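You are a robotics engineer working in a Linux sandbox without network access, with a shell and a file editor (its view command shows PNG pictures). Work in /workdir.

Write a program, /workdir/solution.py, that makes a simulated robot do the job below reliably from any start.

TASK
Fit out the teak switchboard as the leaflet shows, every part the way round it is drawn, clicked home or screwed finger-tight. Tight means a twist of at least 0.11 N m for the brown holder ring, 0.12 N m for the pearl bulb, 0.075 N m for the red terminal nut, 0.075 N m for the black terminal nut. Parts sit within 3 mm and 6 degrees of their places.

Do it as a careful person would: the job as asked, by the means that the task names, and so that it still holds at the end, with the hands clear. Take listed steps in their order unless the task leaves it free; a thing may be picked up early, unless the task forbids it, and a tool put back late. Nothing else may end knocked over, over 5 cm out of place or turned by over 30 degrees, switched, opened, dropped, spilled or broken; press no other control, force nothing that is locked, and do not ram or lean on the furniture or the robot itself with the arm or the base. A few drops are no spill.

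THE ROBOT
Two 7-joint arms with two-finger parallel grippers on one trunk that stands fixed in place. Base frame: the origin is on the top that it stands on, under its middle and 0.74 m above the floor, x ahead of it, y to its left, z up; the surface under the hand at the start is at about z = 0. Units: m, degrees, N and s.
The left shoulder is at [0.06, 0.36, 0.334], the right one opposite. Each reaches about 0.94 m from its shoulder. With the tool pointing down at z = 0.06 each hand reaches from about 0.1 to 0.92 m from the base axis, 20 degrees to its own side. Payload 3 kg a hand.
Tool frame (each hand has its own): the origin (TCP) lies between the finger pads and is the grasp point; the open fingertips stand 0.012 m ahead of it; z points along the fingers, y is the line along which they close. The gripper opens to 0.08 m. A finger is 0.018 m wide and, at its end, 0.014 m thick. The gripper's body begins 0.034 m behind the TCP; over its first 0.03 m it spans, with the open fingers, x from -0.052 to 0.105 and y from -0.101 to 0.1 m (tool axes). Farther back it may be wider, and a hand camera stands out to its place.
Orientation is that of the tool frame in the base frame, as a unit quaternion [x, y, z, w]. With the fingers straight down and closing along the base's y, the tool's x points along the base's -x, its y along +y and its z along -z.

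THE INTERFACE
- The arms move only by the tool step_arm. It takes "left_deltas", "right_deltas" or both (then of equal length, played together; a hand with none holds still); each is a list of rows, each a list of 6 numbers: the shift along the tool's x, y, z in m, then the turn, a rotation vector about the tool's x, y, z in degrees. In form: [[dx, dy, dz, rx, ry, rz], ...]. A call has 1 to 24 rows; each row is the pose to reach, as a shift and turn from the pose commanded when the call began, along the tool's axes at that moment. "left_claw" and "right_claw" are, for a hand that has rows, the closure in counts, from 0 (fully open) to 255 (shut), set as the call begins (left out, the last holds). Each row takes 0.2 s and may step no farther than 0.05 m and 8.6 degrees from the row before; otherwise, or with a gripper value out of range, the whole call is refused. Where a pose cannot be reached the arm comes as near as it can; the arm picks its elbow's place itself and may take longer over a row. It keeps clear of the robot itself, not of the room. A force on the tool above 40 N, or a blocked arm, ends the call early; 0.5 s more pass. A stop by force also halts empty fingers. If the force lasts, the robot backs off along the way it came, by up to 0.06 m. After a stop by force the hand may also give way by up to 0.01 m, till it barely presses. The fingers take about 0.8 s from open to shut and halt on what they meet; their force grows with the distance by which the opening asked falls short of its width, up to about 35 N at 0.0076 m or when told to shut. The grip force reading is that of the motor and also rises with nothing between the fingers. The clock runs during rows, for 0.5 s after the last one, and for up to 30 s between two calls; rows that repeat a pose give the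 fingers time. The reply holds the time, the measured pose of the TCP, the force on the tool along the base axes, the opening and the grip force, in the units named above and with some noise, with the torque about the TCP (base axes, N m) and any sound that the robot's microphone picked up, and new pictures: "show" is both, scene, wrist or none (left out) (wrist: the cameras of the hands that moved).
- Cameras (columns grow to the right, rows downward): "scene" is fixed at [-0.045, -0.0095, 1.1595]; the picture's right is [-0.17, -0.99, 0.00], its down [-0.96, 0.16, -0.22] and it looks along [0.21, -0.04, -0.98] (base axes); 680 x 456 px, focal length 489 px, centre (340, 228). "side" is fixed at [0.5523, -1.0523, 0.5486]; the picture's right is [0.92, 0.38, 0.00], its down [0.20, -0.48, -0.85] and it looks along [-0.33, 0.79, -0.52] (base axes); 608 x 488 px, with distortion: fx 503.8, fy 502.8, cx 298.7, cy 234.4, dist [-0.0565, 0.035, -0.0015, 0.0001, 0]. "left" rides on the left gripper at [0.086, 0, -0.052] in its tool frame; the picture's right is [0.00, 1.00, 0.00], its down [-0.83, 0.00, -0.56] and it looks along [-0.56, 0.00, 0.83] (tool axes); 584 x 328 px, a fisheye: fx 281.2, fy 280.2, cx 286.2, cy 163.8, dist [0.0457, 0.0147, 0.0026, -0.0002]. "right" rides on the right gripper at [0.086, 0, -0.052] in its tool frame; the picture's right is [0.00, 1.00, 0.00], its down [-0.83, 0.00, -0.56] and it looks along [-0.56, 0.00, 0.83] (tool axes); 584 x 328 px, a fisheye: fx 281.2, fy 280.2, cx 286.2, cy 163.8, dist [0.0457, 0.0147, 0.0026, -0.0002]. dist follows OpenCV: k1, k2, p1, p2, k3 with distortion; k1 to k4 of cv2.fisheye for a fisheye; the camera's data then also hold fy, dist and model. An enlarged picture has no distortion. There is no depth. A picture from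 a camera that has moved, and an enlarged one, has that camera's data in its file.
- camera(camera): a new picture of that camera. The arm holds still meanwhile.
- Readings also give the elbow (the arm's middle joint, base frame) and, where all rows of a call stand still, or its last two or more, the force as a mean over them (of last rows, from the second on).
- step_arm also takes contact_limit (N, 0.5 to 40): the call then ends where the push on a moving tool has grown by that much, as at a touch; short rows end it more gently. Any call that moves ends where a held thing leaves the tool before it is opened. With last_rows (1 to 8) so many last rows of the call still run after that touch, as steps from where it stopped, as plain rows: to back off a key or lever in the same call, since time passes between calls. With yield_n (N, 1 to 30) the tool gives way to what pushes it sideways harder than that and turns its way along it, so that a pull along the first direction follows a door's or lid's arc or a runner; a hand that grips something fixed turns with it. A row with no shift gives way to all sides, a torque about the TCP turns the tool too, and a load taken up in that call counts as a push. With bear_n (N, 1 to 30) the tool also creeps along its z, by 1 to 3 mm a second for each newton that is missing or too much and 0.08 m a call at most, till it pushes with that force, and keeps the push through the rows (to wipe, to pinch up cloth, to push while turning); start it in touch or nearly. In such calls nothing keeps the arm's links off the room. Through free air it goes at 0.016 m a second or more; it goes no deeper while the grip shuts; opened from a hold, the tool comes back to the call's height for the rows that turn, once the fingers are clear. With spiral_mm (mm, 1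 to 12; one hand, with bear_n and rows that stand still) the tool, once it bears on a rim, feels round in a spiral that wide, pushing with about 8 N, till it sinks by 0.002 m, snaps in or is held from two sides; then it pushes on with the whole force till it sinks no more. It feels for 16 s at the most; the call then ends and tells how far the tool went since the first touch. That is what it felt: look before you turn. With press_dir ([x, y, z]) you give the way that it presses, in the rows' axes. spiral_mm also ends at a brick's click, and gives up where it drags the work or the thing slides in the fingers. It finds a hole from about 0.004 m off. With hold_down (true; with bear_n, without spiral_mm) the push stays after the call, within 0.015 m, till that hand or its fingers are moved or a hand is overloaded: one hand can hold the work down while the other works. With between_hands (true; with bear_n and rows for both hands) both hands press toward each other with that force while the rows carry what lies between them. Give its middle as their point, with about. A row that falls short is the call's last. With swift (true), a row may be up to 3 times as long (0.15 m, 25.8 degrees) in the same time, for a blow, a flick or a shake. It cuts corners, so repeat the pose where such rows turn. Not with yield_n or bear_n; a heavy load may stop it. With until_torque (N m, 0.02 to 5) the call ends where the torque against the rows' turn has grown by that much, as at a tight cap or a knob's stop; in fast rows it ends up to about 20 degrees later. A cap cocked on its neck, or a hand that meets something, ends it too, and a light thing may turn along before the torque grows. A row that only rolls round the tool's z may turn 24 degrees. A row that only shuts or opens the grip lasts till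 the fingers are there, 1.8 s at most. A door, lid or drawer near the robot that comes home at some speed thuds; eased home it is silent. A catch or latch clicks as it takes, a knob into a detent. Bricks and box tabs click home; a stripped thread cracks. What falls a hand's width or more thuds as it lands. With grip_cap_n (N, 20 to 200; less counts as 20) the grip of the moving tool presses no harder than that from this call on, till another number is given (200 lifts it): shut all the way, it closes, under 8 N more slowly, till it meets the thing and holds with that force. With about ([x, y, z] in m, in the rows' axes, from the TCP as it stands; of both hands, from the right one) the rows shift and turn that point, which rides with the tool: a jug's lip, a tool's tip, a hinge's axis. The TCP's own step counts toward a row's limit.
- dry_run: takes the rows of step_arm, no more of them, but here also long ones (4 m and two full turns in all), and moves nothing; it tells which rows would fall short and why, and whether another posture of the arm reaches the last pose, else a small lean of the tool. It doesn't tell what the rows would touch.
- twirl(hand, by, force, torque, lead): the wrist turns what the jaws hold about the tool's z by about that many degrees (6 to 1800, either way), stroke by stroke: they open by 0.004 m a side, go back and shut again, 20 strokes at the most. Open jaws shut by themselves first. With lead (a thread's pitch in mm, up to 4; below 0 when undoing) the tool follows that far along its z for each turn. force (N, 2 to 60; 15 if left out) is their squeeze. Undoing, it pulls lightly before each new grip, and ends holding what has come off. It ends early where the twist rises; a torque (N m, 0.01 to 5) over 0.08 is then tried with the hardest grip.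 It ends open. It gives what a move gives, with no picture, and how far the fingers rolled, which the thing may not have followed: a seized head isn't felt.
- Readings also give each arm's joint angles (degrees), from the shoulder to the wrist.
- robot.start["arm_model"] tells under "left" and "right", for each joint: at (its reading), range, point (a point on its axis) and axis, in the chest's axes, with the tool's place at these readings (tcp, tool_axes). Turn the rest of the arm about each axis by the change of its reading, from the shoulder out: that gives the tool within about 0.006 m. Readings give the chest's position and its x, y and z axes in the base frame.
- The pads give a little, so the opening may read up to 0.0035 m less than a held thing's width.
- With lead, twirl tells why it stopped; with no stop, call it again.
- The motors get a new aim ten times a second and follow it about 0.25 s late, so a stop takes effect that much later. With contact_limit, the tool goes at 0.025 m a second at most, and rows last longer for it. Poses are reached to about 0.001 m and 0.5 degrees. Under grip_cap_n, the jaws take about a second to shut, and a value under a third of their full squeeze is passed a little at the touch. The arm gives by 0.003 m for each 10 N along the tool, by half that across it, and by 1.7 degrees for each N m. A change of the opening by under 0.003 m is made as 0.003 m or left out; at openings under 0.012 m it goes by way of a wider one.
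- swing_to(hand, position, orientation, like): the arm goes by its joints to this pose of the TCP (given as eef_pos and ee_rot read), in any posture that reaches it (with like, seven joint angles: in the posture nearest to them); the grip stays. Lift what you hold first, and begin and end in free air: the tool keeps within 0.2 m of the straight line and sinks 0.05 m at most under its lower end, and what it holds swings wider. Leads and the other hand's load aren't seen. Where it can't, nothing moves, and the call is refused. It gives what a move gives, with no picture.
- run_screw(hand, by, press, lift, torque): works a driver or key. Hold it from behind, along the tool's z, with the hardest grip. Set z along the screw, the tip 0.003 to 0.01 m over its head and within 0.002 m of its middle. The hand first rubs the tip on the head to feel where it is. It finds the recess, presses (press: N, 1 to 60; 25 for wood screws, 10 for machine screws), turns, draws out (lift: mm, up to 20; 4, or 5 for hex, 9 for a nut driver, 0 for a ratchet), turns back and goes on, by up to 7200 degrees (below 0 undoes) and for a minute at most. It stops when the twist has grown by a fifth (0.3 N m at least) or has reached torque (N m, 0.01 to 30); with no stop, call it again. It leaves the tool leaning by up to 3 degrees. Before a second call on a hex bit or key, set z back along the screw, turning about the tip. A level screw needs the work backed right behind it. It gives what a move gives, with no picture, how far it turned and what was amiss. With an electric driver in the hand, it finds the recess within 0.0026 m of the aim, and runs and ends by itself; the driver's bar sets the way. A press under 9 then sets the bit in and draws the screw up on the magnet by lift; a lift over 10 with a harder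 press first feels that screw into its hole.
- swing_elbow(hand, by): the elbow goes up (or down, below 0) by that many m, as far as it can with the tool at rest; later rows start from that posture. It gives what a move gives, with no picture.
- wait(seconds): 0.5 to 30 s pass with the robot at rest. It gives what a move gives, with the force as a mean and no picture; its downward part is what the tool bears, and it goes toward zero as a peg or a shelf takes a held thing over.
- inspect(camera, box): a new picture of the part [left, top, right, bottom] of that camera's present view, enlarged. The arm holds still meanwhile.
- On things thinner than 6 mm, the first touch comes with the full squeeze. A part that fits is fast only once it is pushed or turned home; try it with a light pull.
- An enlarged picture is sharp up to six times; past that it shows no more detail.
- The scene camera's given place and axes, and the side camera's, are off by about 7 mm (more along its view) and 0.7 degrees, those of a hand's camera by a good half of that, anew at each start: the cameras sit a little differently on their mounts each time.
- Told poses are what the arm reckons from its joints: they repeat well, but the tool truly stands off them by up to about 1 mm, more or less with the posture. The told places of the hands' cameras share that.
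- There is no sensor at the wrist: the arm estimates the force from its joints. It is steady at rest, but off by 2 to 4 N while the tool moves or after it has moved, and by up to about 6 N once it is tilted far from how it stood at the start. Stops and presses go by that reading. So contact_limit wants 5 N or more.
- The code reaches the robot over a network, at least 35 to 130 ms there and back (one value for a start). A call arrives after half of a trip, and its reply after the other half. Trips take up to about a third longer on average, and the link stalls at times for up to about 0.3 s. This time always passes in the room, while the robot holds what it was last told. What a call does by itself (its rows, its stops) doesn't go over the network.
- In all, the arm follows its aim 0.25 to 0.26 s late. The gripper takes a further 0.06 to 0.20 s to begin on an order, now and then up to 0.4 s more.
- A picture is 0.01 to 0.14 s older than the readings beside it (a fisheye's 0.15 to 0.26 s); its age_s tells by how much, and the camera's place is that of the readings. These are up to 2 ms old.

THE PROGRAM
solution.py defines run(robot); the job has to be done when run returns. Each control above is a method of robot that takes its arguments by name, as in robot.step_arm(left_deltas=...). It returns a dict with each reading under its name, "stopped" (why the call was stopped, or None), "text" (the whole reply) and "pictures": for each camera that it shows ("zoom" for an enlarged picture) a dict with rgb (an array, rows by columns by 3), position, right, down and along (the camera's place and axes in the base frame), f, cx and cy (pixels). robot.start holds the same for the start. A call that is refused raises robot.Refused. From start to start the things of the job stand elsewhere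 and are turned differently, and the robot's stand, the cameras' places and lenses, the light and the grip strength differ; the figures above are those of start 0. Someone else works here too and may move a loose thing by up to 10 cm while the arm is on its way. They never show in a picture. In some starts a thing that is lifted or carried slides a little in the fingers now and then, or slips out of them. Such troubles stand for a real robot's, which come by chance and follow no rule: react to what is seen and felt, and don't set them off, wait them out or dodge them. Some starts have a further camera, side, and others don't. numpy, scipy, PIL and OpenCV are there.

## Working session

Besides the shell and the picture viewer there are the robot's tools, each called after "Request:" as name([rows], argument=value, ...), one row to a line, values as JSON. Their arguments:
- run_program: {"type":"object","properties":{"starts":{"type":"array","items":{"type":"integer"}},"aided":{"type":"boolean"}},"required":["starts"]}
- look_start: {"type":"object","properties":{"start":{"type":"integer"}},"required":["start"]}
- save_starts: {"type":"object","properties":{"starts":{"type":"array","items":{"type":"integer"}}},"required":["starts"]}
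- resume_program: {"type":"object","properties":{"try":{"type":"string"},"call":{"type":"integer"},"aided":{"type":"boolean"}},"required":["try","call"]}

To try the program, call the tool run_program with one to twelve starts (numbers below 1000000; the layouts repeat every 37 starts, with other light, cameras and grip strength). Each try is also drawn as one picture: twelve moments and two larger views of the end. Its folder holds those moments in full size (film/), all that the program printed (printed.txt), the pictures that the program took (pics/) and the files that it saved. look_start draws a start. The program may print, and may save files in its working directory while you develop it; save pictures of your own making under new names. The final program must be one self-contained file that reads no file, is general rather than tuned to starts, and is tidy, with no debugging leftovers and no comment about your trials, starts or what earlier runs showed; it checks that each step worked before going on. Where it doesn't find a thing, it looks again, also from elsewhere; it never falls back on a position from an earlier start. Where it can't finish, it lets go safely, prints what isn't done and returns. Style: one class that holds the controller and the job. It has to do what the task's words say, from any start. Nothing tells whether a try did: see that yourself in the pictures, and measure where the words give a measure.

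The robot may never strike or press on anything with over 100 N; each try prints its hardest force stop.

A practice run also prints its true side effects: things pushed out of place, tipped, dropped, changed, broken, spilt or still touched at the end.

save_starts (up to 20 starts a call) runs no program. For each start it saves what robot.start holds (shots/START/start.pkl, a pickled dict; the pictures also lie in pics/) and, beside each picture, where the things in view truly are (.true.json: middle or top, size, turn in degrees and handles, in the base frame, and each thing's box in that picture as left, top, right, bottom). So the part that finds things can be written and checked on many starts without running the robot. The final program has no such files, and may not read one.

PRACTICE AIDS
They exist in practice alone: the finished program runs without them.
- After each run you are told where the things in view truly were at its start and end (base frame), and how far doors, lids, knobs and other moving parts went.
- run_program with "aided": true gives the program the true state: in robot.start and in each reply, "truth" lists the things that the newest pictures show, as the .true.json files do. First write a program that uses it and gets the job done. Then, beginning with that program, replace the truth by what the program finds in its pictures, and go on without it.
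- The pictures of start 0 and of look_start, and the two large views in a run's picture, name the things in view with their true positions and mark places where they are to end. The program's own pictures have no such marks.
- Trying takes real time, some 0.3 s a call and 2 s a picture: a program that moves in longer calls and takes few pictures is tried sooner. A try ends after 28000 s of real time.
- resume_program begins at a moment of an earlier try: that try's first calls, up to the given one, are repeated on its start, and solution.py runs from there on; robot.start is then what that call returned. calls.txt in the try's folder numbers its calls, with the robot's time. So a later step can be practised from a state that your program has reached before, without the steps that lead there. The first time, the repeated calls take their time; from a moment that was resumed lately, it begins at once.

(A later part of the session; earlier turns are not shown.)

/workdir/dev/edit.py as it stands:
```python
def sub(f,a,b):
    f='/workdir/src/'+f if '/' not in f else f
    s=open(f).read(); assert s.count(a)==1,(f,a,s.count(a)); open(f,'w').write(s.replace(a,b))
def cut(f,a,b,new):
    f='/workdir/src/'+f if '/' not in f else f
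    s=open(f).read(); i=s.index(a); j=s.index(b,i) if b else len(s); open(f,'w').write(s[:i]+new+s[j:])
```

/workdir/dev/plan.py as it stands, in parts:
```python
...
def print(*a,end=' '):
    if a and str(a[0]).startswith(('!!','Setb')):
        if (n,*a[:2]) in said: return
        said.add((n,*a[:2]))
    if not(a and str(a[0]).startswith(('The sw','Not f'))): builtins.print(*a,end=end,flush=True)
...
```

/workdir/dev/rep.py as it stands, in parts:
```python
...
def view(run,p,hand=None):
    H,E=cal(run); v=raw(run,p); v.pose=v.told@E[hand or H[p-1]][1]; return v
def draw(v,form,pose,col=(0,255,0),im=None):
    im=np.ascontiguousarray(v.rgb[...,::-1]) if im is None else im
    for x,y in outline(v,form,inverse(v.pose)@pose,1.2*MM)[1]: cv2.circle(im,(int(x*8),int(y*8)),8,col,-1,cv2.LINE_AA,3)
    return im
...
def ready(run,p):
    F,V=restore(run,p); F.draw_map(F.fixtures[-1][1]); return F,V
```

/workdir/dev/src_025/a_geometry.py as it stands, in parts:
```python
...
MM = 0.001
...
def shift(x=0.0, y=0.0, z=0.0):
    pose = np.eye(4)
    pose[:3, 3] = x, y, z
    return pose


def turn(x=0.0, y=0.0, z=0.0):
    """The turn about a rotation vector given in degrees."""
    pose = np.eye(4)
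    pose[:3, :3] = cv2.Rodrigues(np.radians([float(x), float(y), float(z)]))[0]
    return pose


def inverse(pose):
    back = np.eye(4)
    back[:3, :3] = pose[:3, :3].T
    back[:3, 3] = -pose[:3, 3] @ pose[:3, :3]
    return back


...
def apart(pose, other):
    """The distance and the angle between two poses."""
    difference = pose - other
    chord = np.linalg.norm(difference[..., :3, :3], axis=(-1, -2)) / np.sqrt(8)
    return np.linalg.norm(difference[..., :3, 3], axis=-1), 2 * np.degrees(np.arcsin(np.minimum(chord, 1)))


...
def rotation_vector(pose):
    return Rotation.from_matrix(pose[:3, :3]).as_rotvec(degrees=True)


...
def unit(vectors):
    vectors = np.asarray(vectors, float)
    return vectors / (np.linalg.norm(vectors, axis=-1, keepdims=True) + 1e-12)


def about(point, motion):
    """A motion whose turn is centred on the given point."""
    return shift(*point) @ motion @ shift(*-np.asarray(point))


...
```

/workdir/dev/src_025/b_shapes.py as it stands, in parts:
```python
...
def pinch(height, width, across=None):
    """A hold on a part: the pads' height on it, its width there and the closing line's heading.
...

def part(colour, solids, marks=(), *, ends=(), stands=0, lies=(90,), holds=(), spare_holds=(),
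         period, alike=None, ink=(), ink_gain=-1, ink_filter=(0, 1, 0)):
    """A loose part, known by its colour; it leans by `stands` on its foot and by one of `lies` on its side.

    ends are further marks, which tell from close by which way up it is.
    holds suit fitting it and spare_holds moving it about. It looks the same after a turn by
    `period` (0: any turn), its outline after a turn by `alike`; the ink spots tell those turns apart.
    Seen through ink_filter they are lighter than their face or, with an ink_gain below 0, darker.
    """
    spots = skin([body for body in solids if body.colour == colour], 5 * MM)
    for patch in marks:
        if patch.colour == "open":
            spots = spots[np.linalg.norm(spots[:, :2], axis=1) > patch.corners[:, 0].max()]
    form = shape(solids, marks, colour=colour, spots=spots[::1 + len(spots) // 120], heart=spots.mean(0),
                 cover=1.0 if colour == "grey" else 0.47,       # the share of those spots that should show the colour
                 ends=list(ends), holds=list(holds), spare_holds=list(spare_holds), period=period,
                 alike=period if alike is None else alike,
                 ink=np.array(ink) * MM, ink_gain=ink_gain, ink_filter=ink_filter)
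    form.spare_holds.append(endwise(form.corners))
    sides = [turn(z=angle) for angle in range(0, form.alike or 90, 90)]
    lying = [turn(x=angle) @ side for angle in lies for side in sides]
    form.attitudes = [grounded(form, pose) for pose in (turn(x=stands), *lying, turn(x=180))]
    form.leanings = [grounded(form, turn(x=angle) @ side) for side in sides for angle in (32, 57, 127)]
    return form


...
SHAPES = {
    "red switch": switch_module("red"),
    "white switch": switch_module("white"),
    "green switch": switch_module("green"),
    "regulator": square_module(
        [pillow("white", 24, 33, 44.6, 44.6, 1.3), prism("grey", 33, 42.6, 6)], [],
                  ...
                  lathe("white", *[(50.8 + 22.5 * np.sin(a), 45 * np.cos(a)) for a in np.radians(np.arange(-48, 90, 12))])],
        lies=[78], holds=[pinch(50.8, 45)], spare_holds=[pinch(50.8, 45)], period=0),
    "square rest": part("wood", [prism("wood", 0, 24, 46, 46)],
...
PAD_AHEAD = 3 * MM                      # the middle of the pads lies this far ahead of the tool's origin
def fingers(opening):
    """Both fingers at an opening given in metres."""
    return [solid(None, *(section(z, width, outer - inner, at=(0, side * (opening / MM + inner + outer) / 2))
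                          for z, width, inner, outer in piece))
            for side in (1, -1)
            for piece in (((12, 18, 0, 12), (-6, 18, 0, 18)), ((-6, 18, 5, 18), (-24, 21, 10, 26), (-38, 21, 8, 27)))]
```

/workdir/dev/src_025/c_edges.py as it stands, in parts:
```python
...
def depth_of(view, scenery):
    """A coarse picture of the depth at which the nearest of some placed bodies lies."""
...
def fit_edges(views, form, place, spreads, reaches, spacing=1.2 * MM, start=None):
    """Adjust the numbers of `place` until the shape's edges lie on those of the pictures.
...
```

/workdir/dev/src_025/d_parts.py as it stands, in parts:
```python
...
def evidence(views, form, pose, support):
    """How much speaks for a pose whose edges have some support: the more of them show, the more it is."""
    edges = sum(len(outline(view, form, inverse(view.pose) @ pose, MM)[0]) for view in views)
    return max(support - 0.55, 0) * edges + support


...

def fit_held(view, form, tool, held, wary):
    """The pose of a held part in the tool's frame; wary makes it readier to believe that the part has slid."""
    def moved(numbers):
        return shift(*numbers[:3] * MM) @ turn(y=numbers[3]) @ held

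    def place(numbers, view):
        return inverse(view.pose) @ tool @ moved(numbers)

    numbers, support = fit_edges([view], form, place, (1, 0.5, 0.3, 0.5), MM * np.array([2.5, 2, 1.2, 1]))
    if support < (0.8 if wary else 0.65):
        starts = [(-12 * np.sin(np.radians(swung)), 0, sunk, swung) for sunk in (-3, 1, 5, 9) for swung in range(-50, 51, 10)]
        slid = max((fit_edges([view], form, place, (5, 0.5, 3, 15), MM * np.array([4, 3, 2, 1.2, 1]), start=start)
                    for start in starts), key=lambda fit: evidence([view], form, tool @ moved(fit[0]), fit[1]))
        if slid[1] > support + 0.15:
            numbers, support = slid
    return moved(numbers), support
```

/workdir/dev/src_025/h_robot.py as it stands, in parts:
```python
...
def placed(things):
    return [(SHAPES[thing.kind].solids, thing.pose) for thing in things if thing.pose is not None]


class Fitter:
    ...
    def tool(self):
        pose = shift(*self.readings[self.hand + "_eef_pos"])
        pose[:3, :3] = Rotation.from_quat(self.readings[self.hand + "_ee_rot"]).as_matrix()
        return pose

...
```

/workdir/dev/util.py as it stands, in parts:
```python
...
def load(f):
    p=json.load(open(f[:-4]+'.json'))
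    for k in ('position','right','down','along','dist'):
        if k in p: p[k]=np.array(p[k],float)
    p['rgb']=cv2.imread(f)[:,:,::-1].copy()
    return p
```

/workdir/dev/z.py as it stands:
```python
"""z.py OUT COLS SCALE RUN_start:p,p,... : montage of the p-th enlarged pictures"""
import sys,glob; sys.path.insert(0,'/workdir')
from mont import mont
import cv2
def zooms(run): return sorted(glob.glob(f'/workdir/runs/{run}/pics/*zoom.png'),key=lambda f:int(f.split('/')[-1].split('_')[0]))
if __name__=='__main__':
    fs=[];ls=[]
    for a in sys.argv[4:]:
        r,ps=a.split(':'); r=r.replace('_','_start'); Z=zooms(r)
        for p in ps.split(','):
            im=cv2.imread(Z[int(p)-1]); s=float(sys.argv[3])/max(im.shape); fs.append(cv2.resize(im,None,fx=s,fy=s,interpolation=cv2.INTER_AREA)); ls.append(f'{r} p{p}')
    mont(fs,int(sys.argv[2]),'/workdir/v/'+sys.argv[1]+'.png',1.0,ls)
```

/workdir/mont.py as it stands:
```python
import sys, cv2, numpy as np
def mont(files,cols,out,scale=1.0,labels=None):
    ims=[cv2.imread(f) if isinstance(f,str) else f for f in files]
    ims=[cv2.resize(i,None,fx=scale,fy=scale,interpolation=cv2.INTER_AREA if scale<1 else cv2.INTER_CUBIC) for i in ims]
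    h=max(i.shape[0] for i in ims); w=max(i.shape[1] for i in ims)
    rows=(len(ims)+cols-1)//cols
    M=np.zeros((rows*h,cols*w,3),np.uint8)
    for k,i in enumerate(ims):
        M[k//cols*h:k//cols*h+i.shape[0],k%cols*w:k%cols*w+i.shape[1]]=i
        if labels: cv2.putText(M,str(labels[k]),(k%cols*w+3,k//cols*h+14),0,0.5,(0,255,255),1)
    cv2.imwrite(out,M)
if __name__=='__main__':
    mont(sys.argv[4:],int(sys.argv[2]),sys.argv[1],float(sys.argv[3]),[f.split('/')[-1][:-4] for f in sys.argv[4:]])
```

```bash
cd /workdir; cat dev/rep.py; cat dev/harness.py; cat build.sh; cat dev/edit.py; sed -n 3p runs/025_start396/log.txt | grep -o "bulb.*"
```

```text
import glob,json,re,sys,os,pickle
for f in sorted(glob.glob('/workdir/src/*.py')): exec(open(f).read())
sys.path.insert(0,'/workdir'); sys.path.insert(0,'/workdir/dev')
from mont import mont
from z import zooms
np.set_printoptions(suppress=True,linewidth=200,precision=2)
def raw(run,p):
    f=zooms(run)[p-1]; d=json.load(open(f[:-3]+'json')); d['rgb']=cv2.imread(f)[...,::-1]; return make_view(d)
def cal(run):
    c=f'/workdir/runs/{run}/cal.pkl'
    if os.path.exists(c): return pickle.load(open(c,'rb'))
    V=[raw(run,p) for p in range(1,21)]; first='left' if V[5].told[1,3]>0 else 'right'; second=({'left','right'}-{first}).pop()
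    H=[first]*6+[second]*6+['left']*4+['right']*4
    B,_=find_board(V[:12]); E={}
    for h in HANDS: E[h]=calibrate([v for v,k in zip(V,H) if k==h and glimpse(v,B[:3,3])[1]],B)
    pickle.dump((H,E),open(c,'wb')); return H,E
def view(run,p,hand=None):
    H,E=cal(run); v=raw(run,p); v.pose=v.told@E[hand or H[p-1]][1]; return v
def draw(v,form,pose,col=(0,255,0),im=None):
    im=np.ascontiguousarray(v.rgb[...,::-1]) if im is None else im
    for x,y in outline(v,form,inverse(v.pose)@pose,1.2*MM)[1]: cv2.circle(im,(int(x*8),int(y*8)),8,col,-1,cv2.LINE_AA,3)
    return im
def stream(f):
    out=[]
    with open(f,'rb') as g:
        while 1:
            try: out.append(pickle.load(g))
            except EOFError: return out
class Stub:
    Refused=ZeroDivisionError
    start=pickle.load(open('/workdir/shots/0/start.pkl','rb'))
def restore(run,p=None):
    """a Fitter as it stood at picture p, and a function giving any picture's view"""
    L={l['p']:l for l in stream(f'/workdir/runs/{run}/looks.pkl')}; S=stream(f'/workdir/runs/{run}/states.pkl')
    F=Fitter(Stub); st=[s for s in S if p is None or s['pics']<=p][-1:] or S[:1]; vars(F).update(st[0])
    if p: F.things=L[p]['things']; F.parts=F.things[:17]; F.round_rest=F.things[17]; F.load=L[p]['load']
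    def V(p):
        l=L[p]; v=raw(run,p); v.eye=F.eyes[l['hand']]; v.pose=v.told@v.eye.error; v.fingers=[(fingers(l['opening']),l['tool'])]; v.l=l; return v
    return F,V
def ready(run,p):
    F,V=restore(run,p); F.draw_map(F.fixtures[-1][1]); return F,V
import os, sys, time, traceback, pickle, resource
np.set_printoptions(suppress=True, linewidth=200)
LIMIT = 4300
TRUE = {'red switch module':'red switch','white switch module':'white switch','green switch module':'green switch','speed regulator':'regulator','black regulator knob':'knob','three-pin outlet module':'outlet','yellow plug-in tester':'tester','porcelain fuse carrier':'fuse carrier','brown holder ring':'holder ring','pearl bulb':'bulb','red terminal nut':'red nut','black terminal nut':'black nut','grey test capacitor':'grey capacitor'}
def mm(v): return np.round(np.asarray(v) * 1e3, 1)
def spy(name, tell):
    plain = globals()[name]
    def spied(*a, **k):
        r = plain(*a, **k); tell(r, *a); return r
    globals()[name] = spied
spy('fit_held', lambda r, v, f, t, h, w: print('   held', mm((r[0] @ inverse(h))[:3, 3]), rotation_vector(r[0] @ inverse(h))[1].round(1), round(r[1], 2)))
spy('read_ink', lambda r, v, f, p: print('   ink', round(heading(inverse(p) @ r[0])), round(r[1], 2)))
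spy('calibrate', lambda r, *a: print('   cal', mm(r[0][:3, 3]), heading(r[0]).round(2), mm(r[1][:3, 3]), round(r[2], 2)))
spy('fit_pose', lambda r, v, f, p, *a: print('   board', mm((r[0] - p)[:2, 3]), round(r[1], 2)) if len(v) == 1 else 0)
spy('fit_resting', lambda r, v, f, p, re=(0,), lo=0: print('   rest', mm((r[0] - p)[:2, 3]), round(lean(r[0])), round(r[1], 2)) if re[-1] == 1 else 0)
class Logged(Fitter):
    def __init__(self, robot):
        super().__init__(robot); self.t0 = time.time(); self.truth = []; self.n = 0; self.pics = 0
    def say(self, *a): print(f"[{self.n} p{self.pics} {self.readings['time_s']:.0f}s]", *a)
    def call(self, control, **k):
        if time.time() - self.t0 > LIMIT or self.readings['time_s'] > 2600: raise SystemError('watchdog')
        self.n += 1; self.pics += control == 'inspect'; r = super().call(control, **k)
        if r.get('truth'): self.truth = r['truth']
        heard = [l for l in r['text'].split('\n') if 'heard' in l]
        if r['stopped'] or heard or control == 'twirl' or 'bear_n' in k:
            self.say('  ', control, 'bear' * ('bear_n' in k), (r['stopped'] or '').split('hand): ')[-1][:130].split('; the comm')[0], heard, r.get('fingers rolled', ''), mm(self.tool[:3, 3]), mm(self.opening))
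        if 'short' in r['text'] and 'every row is in reach' not in r['text']:
            self.say('  SHORT', control, len(k[self.hand + '_deltas']), self.hand, np.int32(mm(self.tool[:3, 3])), np.int32(self.readings[self.hand + '_joint angles']), ' '.join(l for l in r['text'].split('\n') if 'short' in l or control == 'dry_run')[:700])
        return r
    def look(self, *a):
        v = super().look(*a)
        with open('looks.pkl', 'ab') as f: pickle.dump(dict(p=self.pics, n=self.n, hand=self.hand, tool=self.tool, opening=self.opening, eye=v.eye, load=self.load, things=self.things, truth=self.truth, board=self.board), f)
        return v
    def advance(self, part):
        with open('states.pkl', 'ab') as f: pickle.dump({k: v for k, v in vars(self).items() if k not in ('robot', 'readings', 'relief', 't0')}, f)
        return super().advance(part)
    def error(self, thing, pose=None):
        p = carry(thing.pose if pose is None else pose, SHAPES[thing.kind].middle)
        T = [t for t in self.truth if TRUE.get(t['name'], t['name']) == thing.kind]
        if not T: return ''
        t = min(T, key=lambda t: np.linalg.norm(t['centre'] - p))
        return f"err {mm(p - t['centre'])} yaw {wrap(heading(thing.pose if pose is None else pose) - t['yaw'], SHAPES[thing.kind].period or 1):.0f} tilt {t['tilt']}"
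    def hunt(self, views, lost, zeal):
        t = time.process_time(); r = super().hunt(views, lost, zeal)
        if lost: self.say('hunt', f'{time.process_time() - t:.0f}s', *(f"{a.kind}:" + (f"{b.merit:.2f}@{np.int32(mm(middle_of(b)))}/{lean(b.pose):.0f}" if b else 'NONE') for a, b in zip(lost, r)))
        return r
    def measure(self, thing, *a):
        super().measure(thing, *a); self.say('  measured', self.error(thing))
    def pick(self, thing, way, searches):
        self.say('PICK', thing.kind, way.hand, 'fit' if way.goal is not None else 'move', round(way.cost, 1), 'cpu', round(time.process_time()))
        super().pick(thing, way, searches); self.say('  took', self.hand, mm(self.opening), 'lean', round(180 - lean(self.tool)), np.int32(self.readings[self.hand + '_joint angles']))
    def see_load(self, wary):
        r = super().see_load(wary); self.say('  load', self.error(self.load.thing, self.tool @ inverse(self.load.grasp))); return r
    def let_go(self, pose, gap):
        self.say('  let go', mm(pose[:3, 3]), 'off', mm((self.tool @ inverse(self.load.grasp) - pose)[:3, 3]), np.int32(self.readings[self.hand + '_joint angles'])); super().let_go(pose, gap)
def run(robot):
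    out = sys.stdout; sys.stdout = open('log.txt', 'w', buffering=1); F = Logged(robot)
    try: F.run()
    except SystemError: print("WATCHDOG")
    except Exception: traceback.print_exc(file=sys.stdout)
    finally:
        print('real', round(time.time() - F.t0), 'cpu', round(time.process_time()), 'MB', resource.getrusage(0).ru_maxrss // 1024); sys.stdout = out
        print('left', [p.kind for p in F.parts if not p.fitted])
#!/bin/sh
# build.sh [extra files]: src/*.py (+ dev harness) -> solution.py
cd /workdir; python - "$@" <<'P'
import glob,sys
open('solution.py','w').write('\n\n\n'.join(open(f).read().strip('\n') for f in sorted(glob.glob('src/*.py'))+sys.argv[1:])+'\n')
P
python -m py_compile solution.py && wc -l solution.py
def sub(f,a,b):
    f='/workdir/src/'+f if '/' not in f else f
    s=open(f).read(); assert s.count(a)==1,(f,a,s.count(a)); open(f,'w').write(s.replace(a,b))
def cut(f,a,b,new):
    f='/workdir/src/'+f if '/' not in f else f
    s=open(f).read(); i=s.index(a); j=s.index(b,i) if b else len(s); open(f,'w').write(s[:i]+new+s[j:])
bulb:0.90@[448 311  36]/0 round rest:0.95@[475 199  12]/0 square rest:0.84@[ 370 -439   12]/0
```

```bash
cd /workdir; python dev/caps.py 025; for n in 399 403; do grep -n -B8 -A6 "40 N\|FORCE\|force on the tool was\|above" runs/025_start$n/log.txt | cut -c1-220 | head -40; done; for d in runs/025_start*; do echo $d snaps $(grep -o "snap\|click" $d/log.txt | wc -l) pops $(grep -o "pop" $d/log.txt | wc -l) torque $(grep -c "torque asked" $d/log.txt) thud $(grep -c thud $d/log.txt) slips $(grep -c "Setback.*\(slipped\|left the tool\)" $d/log.txt); done
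```

```text
025_start388 none
025_start393 none
025_start396 none
025_start397 none
025_start398 178 1162 yaw 0.2 0.1
025_start399 140 1120 yaw -0.2 0.08
025_start400 140 1148 yaw -1.2 0.1
025_start401 146 1174 yaw -0.2 0.1
025_start402 113 2587 yaw -0.0 0.15
025_start403 none
025_start404 157 1867 yaw 0.2 0.24
025_start405 111 1148 yaw 0.5 0.12
129-[367 p79 608s]   measured 
130-   rest [ 0.2 -0.4] 0 0.94
131-[369 p80 610s]   measured 
132-[372 p80 616s]   took left 19.4 lean 0 [ 10  19  -5 138   5  21 -75]
133-   held [-0.2  0.7 -0. ] 0.4 0.85
134-[375 p81 621s]   load 
135-   board [-0.2 -0.3] 0.73
136-   board [-0.2 -0.3] 0.73
137:[377 p81 628s]    step_arm bear the force on the tool passed its limit at 40 N (the readings are from after the stop) ['heard: snap']  [340.  209.6  54.4] 19.4
138-[377 p81 628s]   let go [340.6 210.2  18.8] off [-0.2 -0.  -0.8] [ 20   6   5 168  -8   4 -10]
139-[379 p81 631s] PICK blue pilot light left move 2.8 cpu 37
140-   rest [0.6 0.5] 0 1.0
141-[384 p83 639s]   measured 
142-   rest [-0.1  0. ] 0 1.0
143-[387 p84 642s]   measured 
145-[344 p69 604s]   measured 
146-   rest [-0.1  0.5] 0 0.94
147-[347 p70 606s]   measured 
148-[350 p70 611s]   took right 19.4 lean 0 [ 61  42  14  98 -14  40 -38]
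149-   held [-0.2  0.1 -0.4] 0.5 0.82
150-[353 p71 615s]   load 
151-   board [-0.1  0.8] 0.88
152-   board [-0.1  0.8] 0.88
153:[355 p71 620s]    step_arm bear the force on the tool passed its limit at 40 N (the readings are from after the stop) ['heard: snap']  [340.   28.   54.9] 19.4
154-[355 p71 620s]   let go [340.4  27.9  18.8] off [-0.4  0.1  0.1] [ 47  21   5 140  -6  18 -31]
155-[357 p71 623s] PICK red nut right fit 1.2 cpu 36
156-   rest [0.7 1.2] 0 1.0
157-[361 p73 628s]   measured 
158-   rest [0.2 0.3] 0 1.0
159-[363 p74 630s]   measured 
runs/025_start388 snaps 13 pops 0 torque 4 thud 0 slips 1
runs/025_start393 snaps 13 pops 0 torque 4 thud 0 slips 1
runs/025_start396 snaps 13 pops 0 torque 3 thud 1 slips 2
runs/025_start397 snaps 13 pops 0 torque 4 thud 0 slips 0
runs/025_start398 snaps 13 pops 0 torque 4 thud 1 slips 1
runs/025_start399 snaps 13 pops 0 torque 4 thud 0 slips 0
runs/025_start400 snaps 13 pops 0 torque 4 thud 0 slips 0
runs/025_start401 snaps 13 pops 0 torque 4 thud 0 slips 0
runs/025_start402 snaps 13 pops 0 torque 4 thud 0 slips 0
runs/025_start403 snaps 13 pops 0 torque 4 thud 0 slips 0
runs/025_start404 snaps 13 pops 0 torque 4 thud 0 slips 0
runs/025_start405 snaps 13 pops 0 torque 4 thud 0 slips 0
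```

View /workdir/v/caps.png

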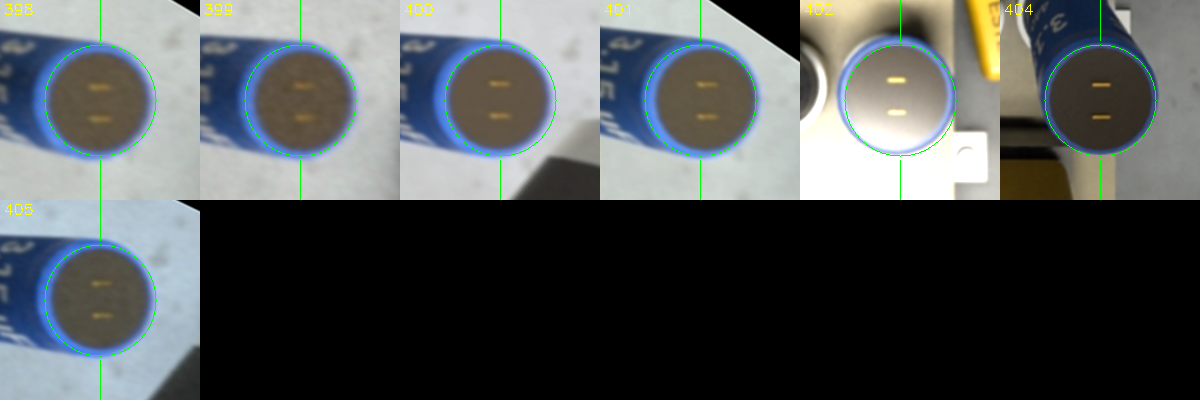

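```bash
cd /workdir; cat > /tmp/e1.py <<'E'
exec(open('/workdir/dev/edit.py').read())
sub('b_shapes.py','''lies=(90,), holds=(), spare_holds=(),
         period,''','''lies=(90,), holds=(), spare_holds=(), ball=False,
         period,''')
sub('b_shapes.py','''    holds suit fitting it and spare_holds moving it about. It looks the same after a turn by
    `period` (0: any turn), its outline after a turn by `alike`; the ink spots tell those turns apart.
''','''    holds suit fitting it and spare_holds moving it about; held by a ball, it may roll any way in the fingers.
    It looks the same after a turn by `period` (0: any turn), its outline after a turn by `alike`;
    the ink spots tell those turns apart.
''')
sub('b_shapes.py','''spare_holds=list(spare_holds), period=period,
                 alike=''','''spare_holds=list(spare_holds), ball=ball,
                 period=period, alike=''')
sub('b_shapes.py','''spare_holds=[pinch(50.8, 45)], period=0)''','''spare_holds=[pinch(50.8, 45)], ball=True, period=0)''')
cut('d_parts.py','def fit_held',None,'''def fit_held(view, form, tool, held, wary):
    """The pose of a held part in the tool's frame; wary makes it readier to believe that the part has slid."""
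    sideways = unit(np.cross((0, 1, 0), held[:3, 2])) * form.ball

    def moved(numbers):
        return shift(*numbers[:3] * MM) @ turn(y=numbers[3]) @ about(np.array([0, 0, PAD_AHEAD]), turn(*numbers[4] * sideways)) @ held

    def place(numbers, view):
        return inverse(view.pose) @ tool @ moved(numbers)

    def merit(fit):
        return evidence([view], form, tool @ moved(fit[0]), fit[1]) * (1 - np.hypot(*fit[0][3:]) / 300)

    numbers, support = fit_edges([view], form, place, (1, 0.5, 0.3, 0.5, 0.5), MM * np.array([2.5, 2, 1.2, 1]))
    if support < (0.8 if wary else 0.65):
        starts = [(-12 * np.sin(np.radians(swung)), 0, sunk, swung, 0) for sunk in (-3, 1, 5, 9) for swung in range(-50, 51, 10)]
        if form.ball:
            starts = [(0, 0, 1, swung, rolled) for rolled in range(-16, 17, 8) for swung in range(-50, 51, 10)]
        slid = max((fit_edges([view], form, place, (5, 0.5, 3, 15, 10), MM * np.array([4, 3, 2, 1.2, 1]), start=start)
                    for start in starts), key=merit)
        if slid[1] > support + 0.15:
            numbers, support = slid
    return moved(numbers), support
''')
E
python /tmp/e1.py; cat > dev/t_bulb.py <<'E'
exec(open('/workdir/dev/rep.py').read())
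run='025_start396'; ims=[];ls=[]
F,V=ready(run,190)
for p in (190,193,196,199,202,205,211,217,223,225,232,235,238,241,244):
    v=V(p); load=v.l['load']; form=SHAPES['bulb']; tool=v.l['tool']
    v.depth=depth_of(v,F.fixtures+v.fingers+placed(v.l['things']))
    h,s=fit_held(v,form,tool,inverse(load.square),True)
    d=h@load.square; print(p,(d[:3,3]*1e3).round(1),rotation_vector(d).round(1),round(s,2),'tip',(h[:3,3]*1e3).round(1))
    im=draw(v,form,tool@h); ims.append(cv2.resize(im,None,fx=380/max(im.shape),fy=380/max(im.shape),interpolation=cv2.INTER_AREA)); ls.append(str(p))
mont(ims,5,'/workdir/v/tb.png',1.0,ls)
E
time OMP_NUM_THREADS=1 python dev/t_bulb.py
```

```text
190 [-0.8 -0.2  1.5] [-3.7 -0.8 -0. ] 0.86 tip [-1.6  3.3 55.2]
193 [-3.2 -0.4  1.3] [-7.  -0.9 -0.1] 0.75 tip [-4.   6.2 54.6]
196 [-2.4 -0.   1. ] [-7.  -1.6 -0.1] 0.79 tip [-3.9  6.6 54.3]
199 [-2.5  0.   1.3] [-6.7 -1.1 -0.1] 0.77 tip [-3.5  6.3 54.7]
202 [-2.9 -0.6  1.6] [-6.7 -0.9 -0.1] 0.78 tip [-3.7  5.7 55. ]
205 [-2.6 -0.4  1.6] [-6.8 -0.6 -0. ] 0.81 tip [-3.1  5.9 55.1]
211 [-3.3 -0.   1.4] [-7.4 -0.2 -0. ] 0.85 tip [-3.4  6.9 54.7]
217 [-2.6 -0.1  1.8] [-7.3  0.5  0. ] 0.83 tip [-2.1  6.7 55.2]
223 [-3.3 -0.4  1.2] [-7.2  0.2  0. ] 0.82 tip [-3.1  6.4 54.6]
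225 [-3.3 -0.4  1.5] [-7.7  0.6  0. ] 0.79 tip [-2.7  6.8 54.8]
232 [ 1.4 -0.   2.6] [ -1.5 -15.3  -4.1] 1.0 tip [-49.    4.   15.8]
235 [ 1.2 -0.6  2.5] [  3.3 -15.9   9.6] 1.0 tip [-48.7  -9.8  15. ]
238 [0.5 0.3 0.5] [ 0. -0.  0.] 0.95 tip [-44.8   0.2  26.6]
241 [1.6 0.6 1.1] [-0.  -0.1 -0. ] 0.8 tip [-43.8   0.6  27.1]
244 [ 1.5 -0.6  1.6] [ 0.  -0.1  0.1] 0.88 tip [-43.8  -0.7  27.6]
real	0m9.167s
user	0m9.077s
sys	0m0.102s
```

View /workdir/v/tb.png

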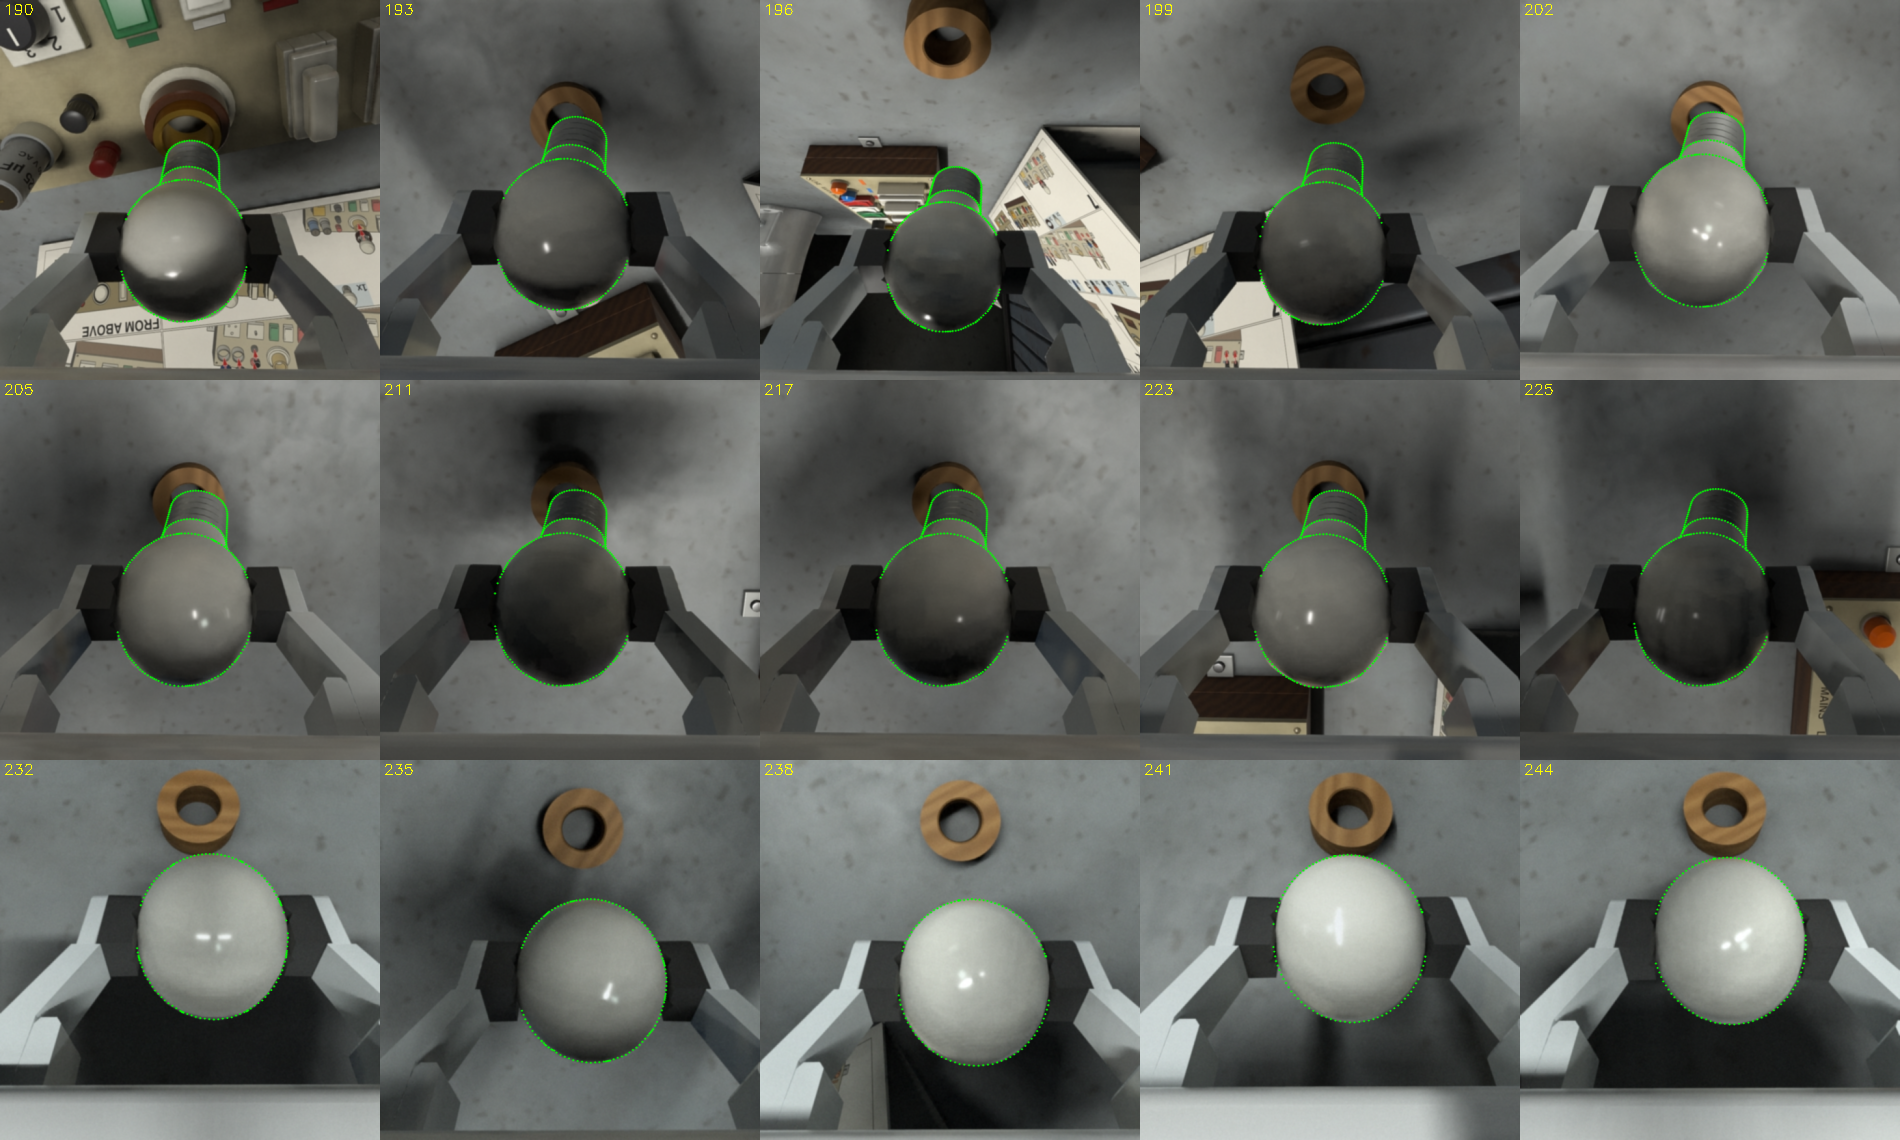

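```bash
cd /workdir; for f in runs/0*/log.txt; do if grep -q "PICK bulb .* move" $f; then echo == $f; grep -A24 "PICK bulb .* move" $f | grep -v "measured\|rest \[\| load" | cut -c1-170 | head -12; fi; done | head -120; grep -h -A8 "PICK bulb" runs/02[345]*/log.txt | grep "took\|held" | awk '{ if ($4=="took") printf "%s ", $6; else print $0}' | cut -c1-80 | head -50
```

```text
== runs/013_start3/log.txt
[430 p119 1228s] PICK bulb left move -1.8 cpu 97
[439 p122 1246s]   took left 42.4 lean 27 [-85  -2  57 163   3  45  -2]
   held [ 0.2  0.3 -0.3] 0.2 0.95
[444 p124 1255s]    step_arm  the force on the tool changed by as much as was asked []  [474.5 498.5  69.8] 42.4
Setback: the bulb met something on its way down.
   held [-0.1 -0.6  0.1] 0.1 0.97
[450 p126 1266s]   let go [475.4 499.8   0. ] off [-0.  -0.2 -0. ] [-61  33  46 130 -51  60  -5]
[452 p126 1269s] PICK bulb left fit 0.3 cpu 101
[460 p129 1281s]   took left 42.0 lean 0 [-77  20  52 146 -38  25 -21]
   held [ 0.5 -0.6  1.3] -0.5 0.82
   board [0.5 0.4] 0.88
[464 p130 1289s]    step_arm  the force on the tool changed by as much as was asked []  [417.8 182.2 115.6] 42.0
== runs/013_start5/log.txt
[399 p117 1136s] PICK bulb right move -1.5 cpu 88
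[409 p120 1155s]   took right 43.0 lean 27 [  54   15   24  141   20   44 -146]
   held [ 1.8  0.5 -1. ] 0.4 0.75
[414 p122 1166s]   let go [474.2 249.6   0. ] off [-0.  -0.2  0.3] [ 52  49   4  93  39  18 -70]
[416 p122 1168s] PICK bulb right fit 0.6 cpu 91
[424 p125 1180s]   took right 42.0 lean 0 [ 65  51 -12  77  11  52 -55]
   held [-0.7  0.7 -0.2] -0.0 0.79
   board [ 0. -0.] 0.75
[428 p126 1188s]    step_arm  the force on the tool changed by as much as was asked []  [416.7 -68.2 114.1] 42.0
[429 p126 1257s]    twirl  the twist at the wrist rose to the torque asked for [] 890.0 [416.  -68.3 105.3] 64.3
The switchboard is fitted out.
real 1911 cpu 92 MB 235
== runs/016_start31/log.txt
[758 p165 1448s] PICK bulb left move -1.3 cpu 137
[771 p168 1474s]   took left 42.9 lean 36 [-42   5  36 157  -7  53   1]
Setback: the round rest is not where it seemed to be.
[779 p171 1486s] hunt 0s round rest:NONE
   held [-0.3 -0.4  0.1] -0.1 0.83
[782 p172 1491s]   let go [175.3 105.2   0. ] off [-0.2  0.6  0.3] [  8  26  56 150 -39  60  13]
[784 p172 1494s] PICK bulb right fit 0.7 cpu 141
[791 p173 1510s] hunt 0s round rest:NONE
[798 p175 1520s]   took right 42.9 lean 0 [ -7  78  81 134 -87  76   5]
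   held [0.4 0.  0.8] -0.3 0.78
   board [ 0.1 -0.2] 0.69
[803 p176 1527s]    step_arm  the force on the tool changed by as much as was asked []  [415.7 -18.1 114.7] 42.9
== runs/016_start7/log.txt
[468 p105 1141s] PICK bulb right move -1.9 cpu 85
[472 p105 1150s]   SHORT dry_run 19 right [ 199 -658  380] [-15 -32 -41 132 -13  98  18] right hand would fall short: row 18, 19 (row 18: the arm would meet the other arm
[473 p105 1150s]   SHORT dry_run 19 right [ 199 -658  380] [-15 -32 -41 132 -13  98  18] right hand would fall short: row 18, 19 (row 18: the arm would meet the other arm
[474 p105 1150s]   SHORT dry_run 17 right [ 199 -658  380] [-15 -32 -41 132 -13  98  18] right hand would fall short: row 17 (row 17: the arm would meet the other arm; sh
[475 p105 1150s]   SHORT dry_run 17 right [ 199 -658  380] [-15 -32 -41 132 -13  98  18] right hand would fall short: row 17 (row 17: the arm would meet the other arm; sh
[476 p105 1150s]   SHORT dry_run 23 right [ 199 -658  380] [-15 -32 -41 132 -13  98  18] right hand would fall short: row 18, 19, 21, 22, 23 (row 18: the arm is stretched
[477 p105 1150s]   SHORT dry_run 23 right [ 199 -658  380] [-15 -32 -41 132 -13  98  18] right hand would fall short: row 18, 19, 21, 22, 23 (row 18: the arm is stretched
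[478 p105 1150s]   SHORT dry_run 17 right [ 199 -658  380] [-15 -32 -41 132 -13  98  18] right hand would fall short: row 17 (row 17: the arm would meet the other arm; sh
[479 p105 1150s]   SHORT dry_run 17 right [ 199 -658  380] [-15 -32 -41 132 -13  98  18] right hand would fall short: row 17 (row 17: the arm would meet the other arm; sh
[481 p105 1163s]   SHORT step_arm 12 right [300 389 146] [ 36  78  72  59 -64  74 -43] right hand out of reach, approached as far as the arm can: row 10 (row 10: the arm 
Setback: the right hand did not get through: it fell short.
[482 p105 1165s] PICK bulb left move -1.6 cpu 89
== runs/019_start10/log.txt
[1118 p243 1874s] PICK bulb right move -2.1 cpu 247
[1128 p246 1888s]   took right 42.2 lean 18 [ 72  20  12 134  31  26  70]
Setback: the round rest is not where it seemed to be.
[1136 p249 1903s] hunt 0s round rest:NONE
   held [0.3 0.3 0.1] 0.1 0.87
[1139 p250 1908s]   let go [ 529.8 -460.2    0. ] off [ 0.1 -0.3  0.5] [ 14  23 -22 137 -21  24 -61]
[1141 p250 1911s] PICK bulb right fit 0.3 cpu 251
[1144 p251 1914s] hunt 0s round rest:NONE
[1150 p253 1923s]   took right 41.8 lean 0 [  6  16 -17 140  11  23 -65]
   held [-1.4 -0.1  0.5] -0.4 0.85
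   board [-0.6  0.1] 0.8
[1156 p254 1933s]    step_arm  the force on the tool changed by as much as was asked []  [ 366.2 -118.7  123. ] 41.8
== runs/019_start11/log.txt
[1272 p247 1851s] PICK bulb left move -0.5 cpu 147
[1285 p250 1886s]   took left 43.0 lean 33 [ 24  25   4 128 -31  54 -21]
Setback: the round rest is not where it seemed to be.
[1292 p253 1897s] hunt 0s round rest:NONE
   held [ 0.3  0.3 -0.3] -0.3 0.69
[1295 p254 1903s]   let go [ 175.  -105.2    0. ] off [-0.5  0.4  0.2] [  27   30   43  137  110   18 -166]
[1298 p254 1906s] PICK bulb left fit 0.4 cpu 150
[1301 p255 1909s] hunt 0s round rest:NONE
[1308 p257 1919s]   took left 42.7 lean 0 [ 45  17  27 140 -20  24 -28]
   held [ 0.3  0.1 -0.1] 0.1 0.85
   board [0.  0.1] 0.93
[1313 p258 1928s]    step_arm  the force on the tool changed by as much as was asked []  [417.  -18.2 114.1] 42.7
== runs/019_start17/log.txt
[884 p200 1487s] PICK bulb left move 1.8 cpu 117
[905 p203 1534s]   took right 42.4 lean 21 [ 55  20  28 144  76   3 -69]
[908 p203 1537s]    step_arm   ['heard: thud']  [185.5  72.7 209.9] 56.5
[908 p203 1537s] DROPPED bulb [185.5  72.7 209.9]
Setback: the bulb slipped out of the fingers.
[961 p219 1594s] hunt 2s bulb:0.72@[107  -9  19]/78
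[961 p219 1594s]   TRULY [([0.108, -0.009, 0.019], 78)]
[961 p219 1594s] PICK bulb right move 1.0 cpu 123
[969 p219 1618s]   SHORT dry_run 18 right [409 -46 379] [ 38  -8   3 118   0  81   0] right hand would fall short: row 10, 11, 12, 13, 14, 15, 16, 17, 18 (row 10: the arm
[970 p219 1618s]   SHORT dry_run 23 right [409 -46 379] [ 38  -8   3 118   0  81   0] right hand would fall short: row 15, 16, 17, 18, 19, 20, 21, 22, 23 (row 15: the arm
[980 p222 1632s]   took right 42.8 lean 51 [ 62  36  17 117  -5  78   9]
Setback: the round rest is not where it seemed to be.
== runs/019_start19/log.txt
[1165 p278 1797s] PICK bulb left move 2.9 cpu 170
[1178 p281 1829s]   took left 42.8 lean 30 [ 47   5  15 164 -62  34 -16]
   held [ 1.  -0.2  0.5] 0.3 0.86
[1185 p283 1844s]    step_arm  the force on the tool changed by as much as was asked []  [477.2 354.3  41.1] 43.2
Setback: the bulb met something on its way down.
   held [ 0.3 -0.5  0.6] 0.4 0.74
[1192 p285 1855s]    step_arm  the force on the tool changed by as much as was asked []  [453.5 359.2  31.8] 42.8
[1192 p285 1855s]   let go [476.9 401.   11.9] off [ 0.9 -0.8  6.2] [ 11  23 -16 140  44  45  15]
[1194 p285 1858s] PICK bulb left move -1.1 cpu 175
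[1206 p288 1877s]   took left 42.5 lean 42 [  28   14  -16  155 -107   34  -14]
Setback: the round rest is not where it seemed to be.
[1213 p291 1888s] hunt 0s round rest:NONE
== runs/019_start24/log.txt
[1569 p339 2268s] PICK bulb left move -0.3 cpu 314
[1582 p342 2296s]   took left 42.3 lean 33 [ 17  12   6 153 -36  45 -14]
   held [-0.  -0.3  0.1] -0.3 0.74
[1589 p345 2305s]    step_arm  the force on the tool changed by as much as was asked []  [426.6 252.5  70.1] 42.3
Setback: the bulb met something on its way down.
Setback: the round rest is not where it seemed to be.
[1597 p348 2316s] hunt 0s round rest:NONE
   held [ 0.4 -0.4  0.3] -0.2 0.64
[1600 p349 2322s]    step_arm  the force on the tool changed by as much as was asked []  [201.4 143.3  53.6] 42.3
[1600 p349 2322s]   let go [199.8 144.2   0. ] off [-0.3 -0.3  0.2] [   8   14   31  157   26   48 -163]
[1602 p349 2324s] PICK bulb right fit 0.8 cpu 317
[1611 p350 2344s] hunt 0s round rest:NONE
== runs/021_start65/log.txt
[532 p104 1232s] PICK bulb right move -2.0 cpu 53
[543 p107 1250s]   took right 42.5 lean 18 [ 43  69  44  64 -40  45 -19]
43.0    held [-0.4  0.2  0.2] -0.3 0.87
42.1    held [-0.6 -0.2  0.3] -0.4 0.81
43.0    held [-0.   0.7  0.2] -0.3 0.86
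42.2    held [-0.2  0.1  0.2] 0.4 0.9
42.0    held [-0.9  0.4  0.8] -0.2 0.74
42.7    held [ 0.2 -0.1 -0.1] -0.2 0.86
43.2 42.0    held [-0.5  0.8  0. ] -0.5 0.87
42.8    held [-0.1  0.4  0.2] 0.8 0.76
43.1 42.0    held [-0.8  0.4  0.5] -0.3 0.89
42.9    held [-0.8  0.5  0.5] -0.4 0.82
42.1    held [-0.6  0.4  1.1] -0.6 0.74
43.0    held [ 0.9 -0.1  0. ] -0.1 0.81
43.0    held [-0.8  0.2  0.2] -0.3 0.84
42.5    held [-0.4  0.5  0.4] -0.1 0.84
42.2    held [ 0.1 -0.5  0.3] -0.3 0.82
42.4    held [-0.   0.1  0.1] -0.1 0.82
42.3 42.9    held [0.3 0.  0.5] -0.3 0.78
42.8    held [ 0.8 -0.4 -0.6] 0.1 0.85
42.8    held [-0.2  0.1  0.5] -0.4 0.81
42.8    held [-0.9  0.1 -0.2] -0.2 0.8
42.0    held [-0.2 -0.5  0.2] -0.4 0.83
42.3    held [-1.2  0.2  0.1] -1.0 0.8
42.7    held [-0.4 -0.5  0.3] -0.2 0.83
42.8    held [-0.3 -1.  -0.4] -0.1 0.82
42.3    held [ 0.1 -0.   1.8] -22.0 0.72
43.2 41.9    held [-0.3  0.1 -0.5] -0.2 0.78
42.3 42.3    held [-0.5  0.2  0.6] 0.1 0.78
42.5    held [-0.7  0.7  0.3] -0.2 0.76
43.1    held [-1.   0.4  0.1] -0.5 0.82
42.9    held [0.  0.  0.6] -0.2 0.82
42.0    held [-1.2  0.5  0.4] -0.3 0.78
42.3 42.0    held [ 0.  -0.2  0.2] -0.1 0.81
42.3    held [ 0.1 -0.2  0.7] -0.6 0.8
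42.5    held [0.4 0.7 1.2] -0.5 0.79
```

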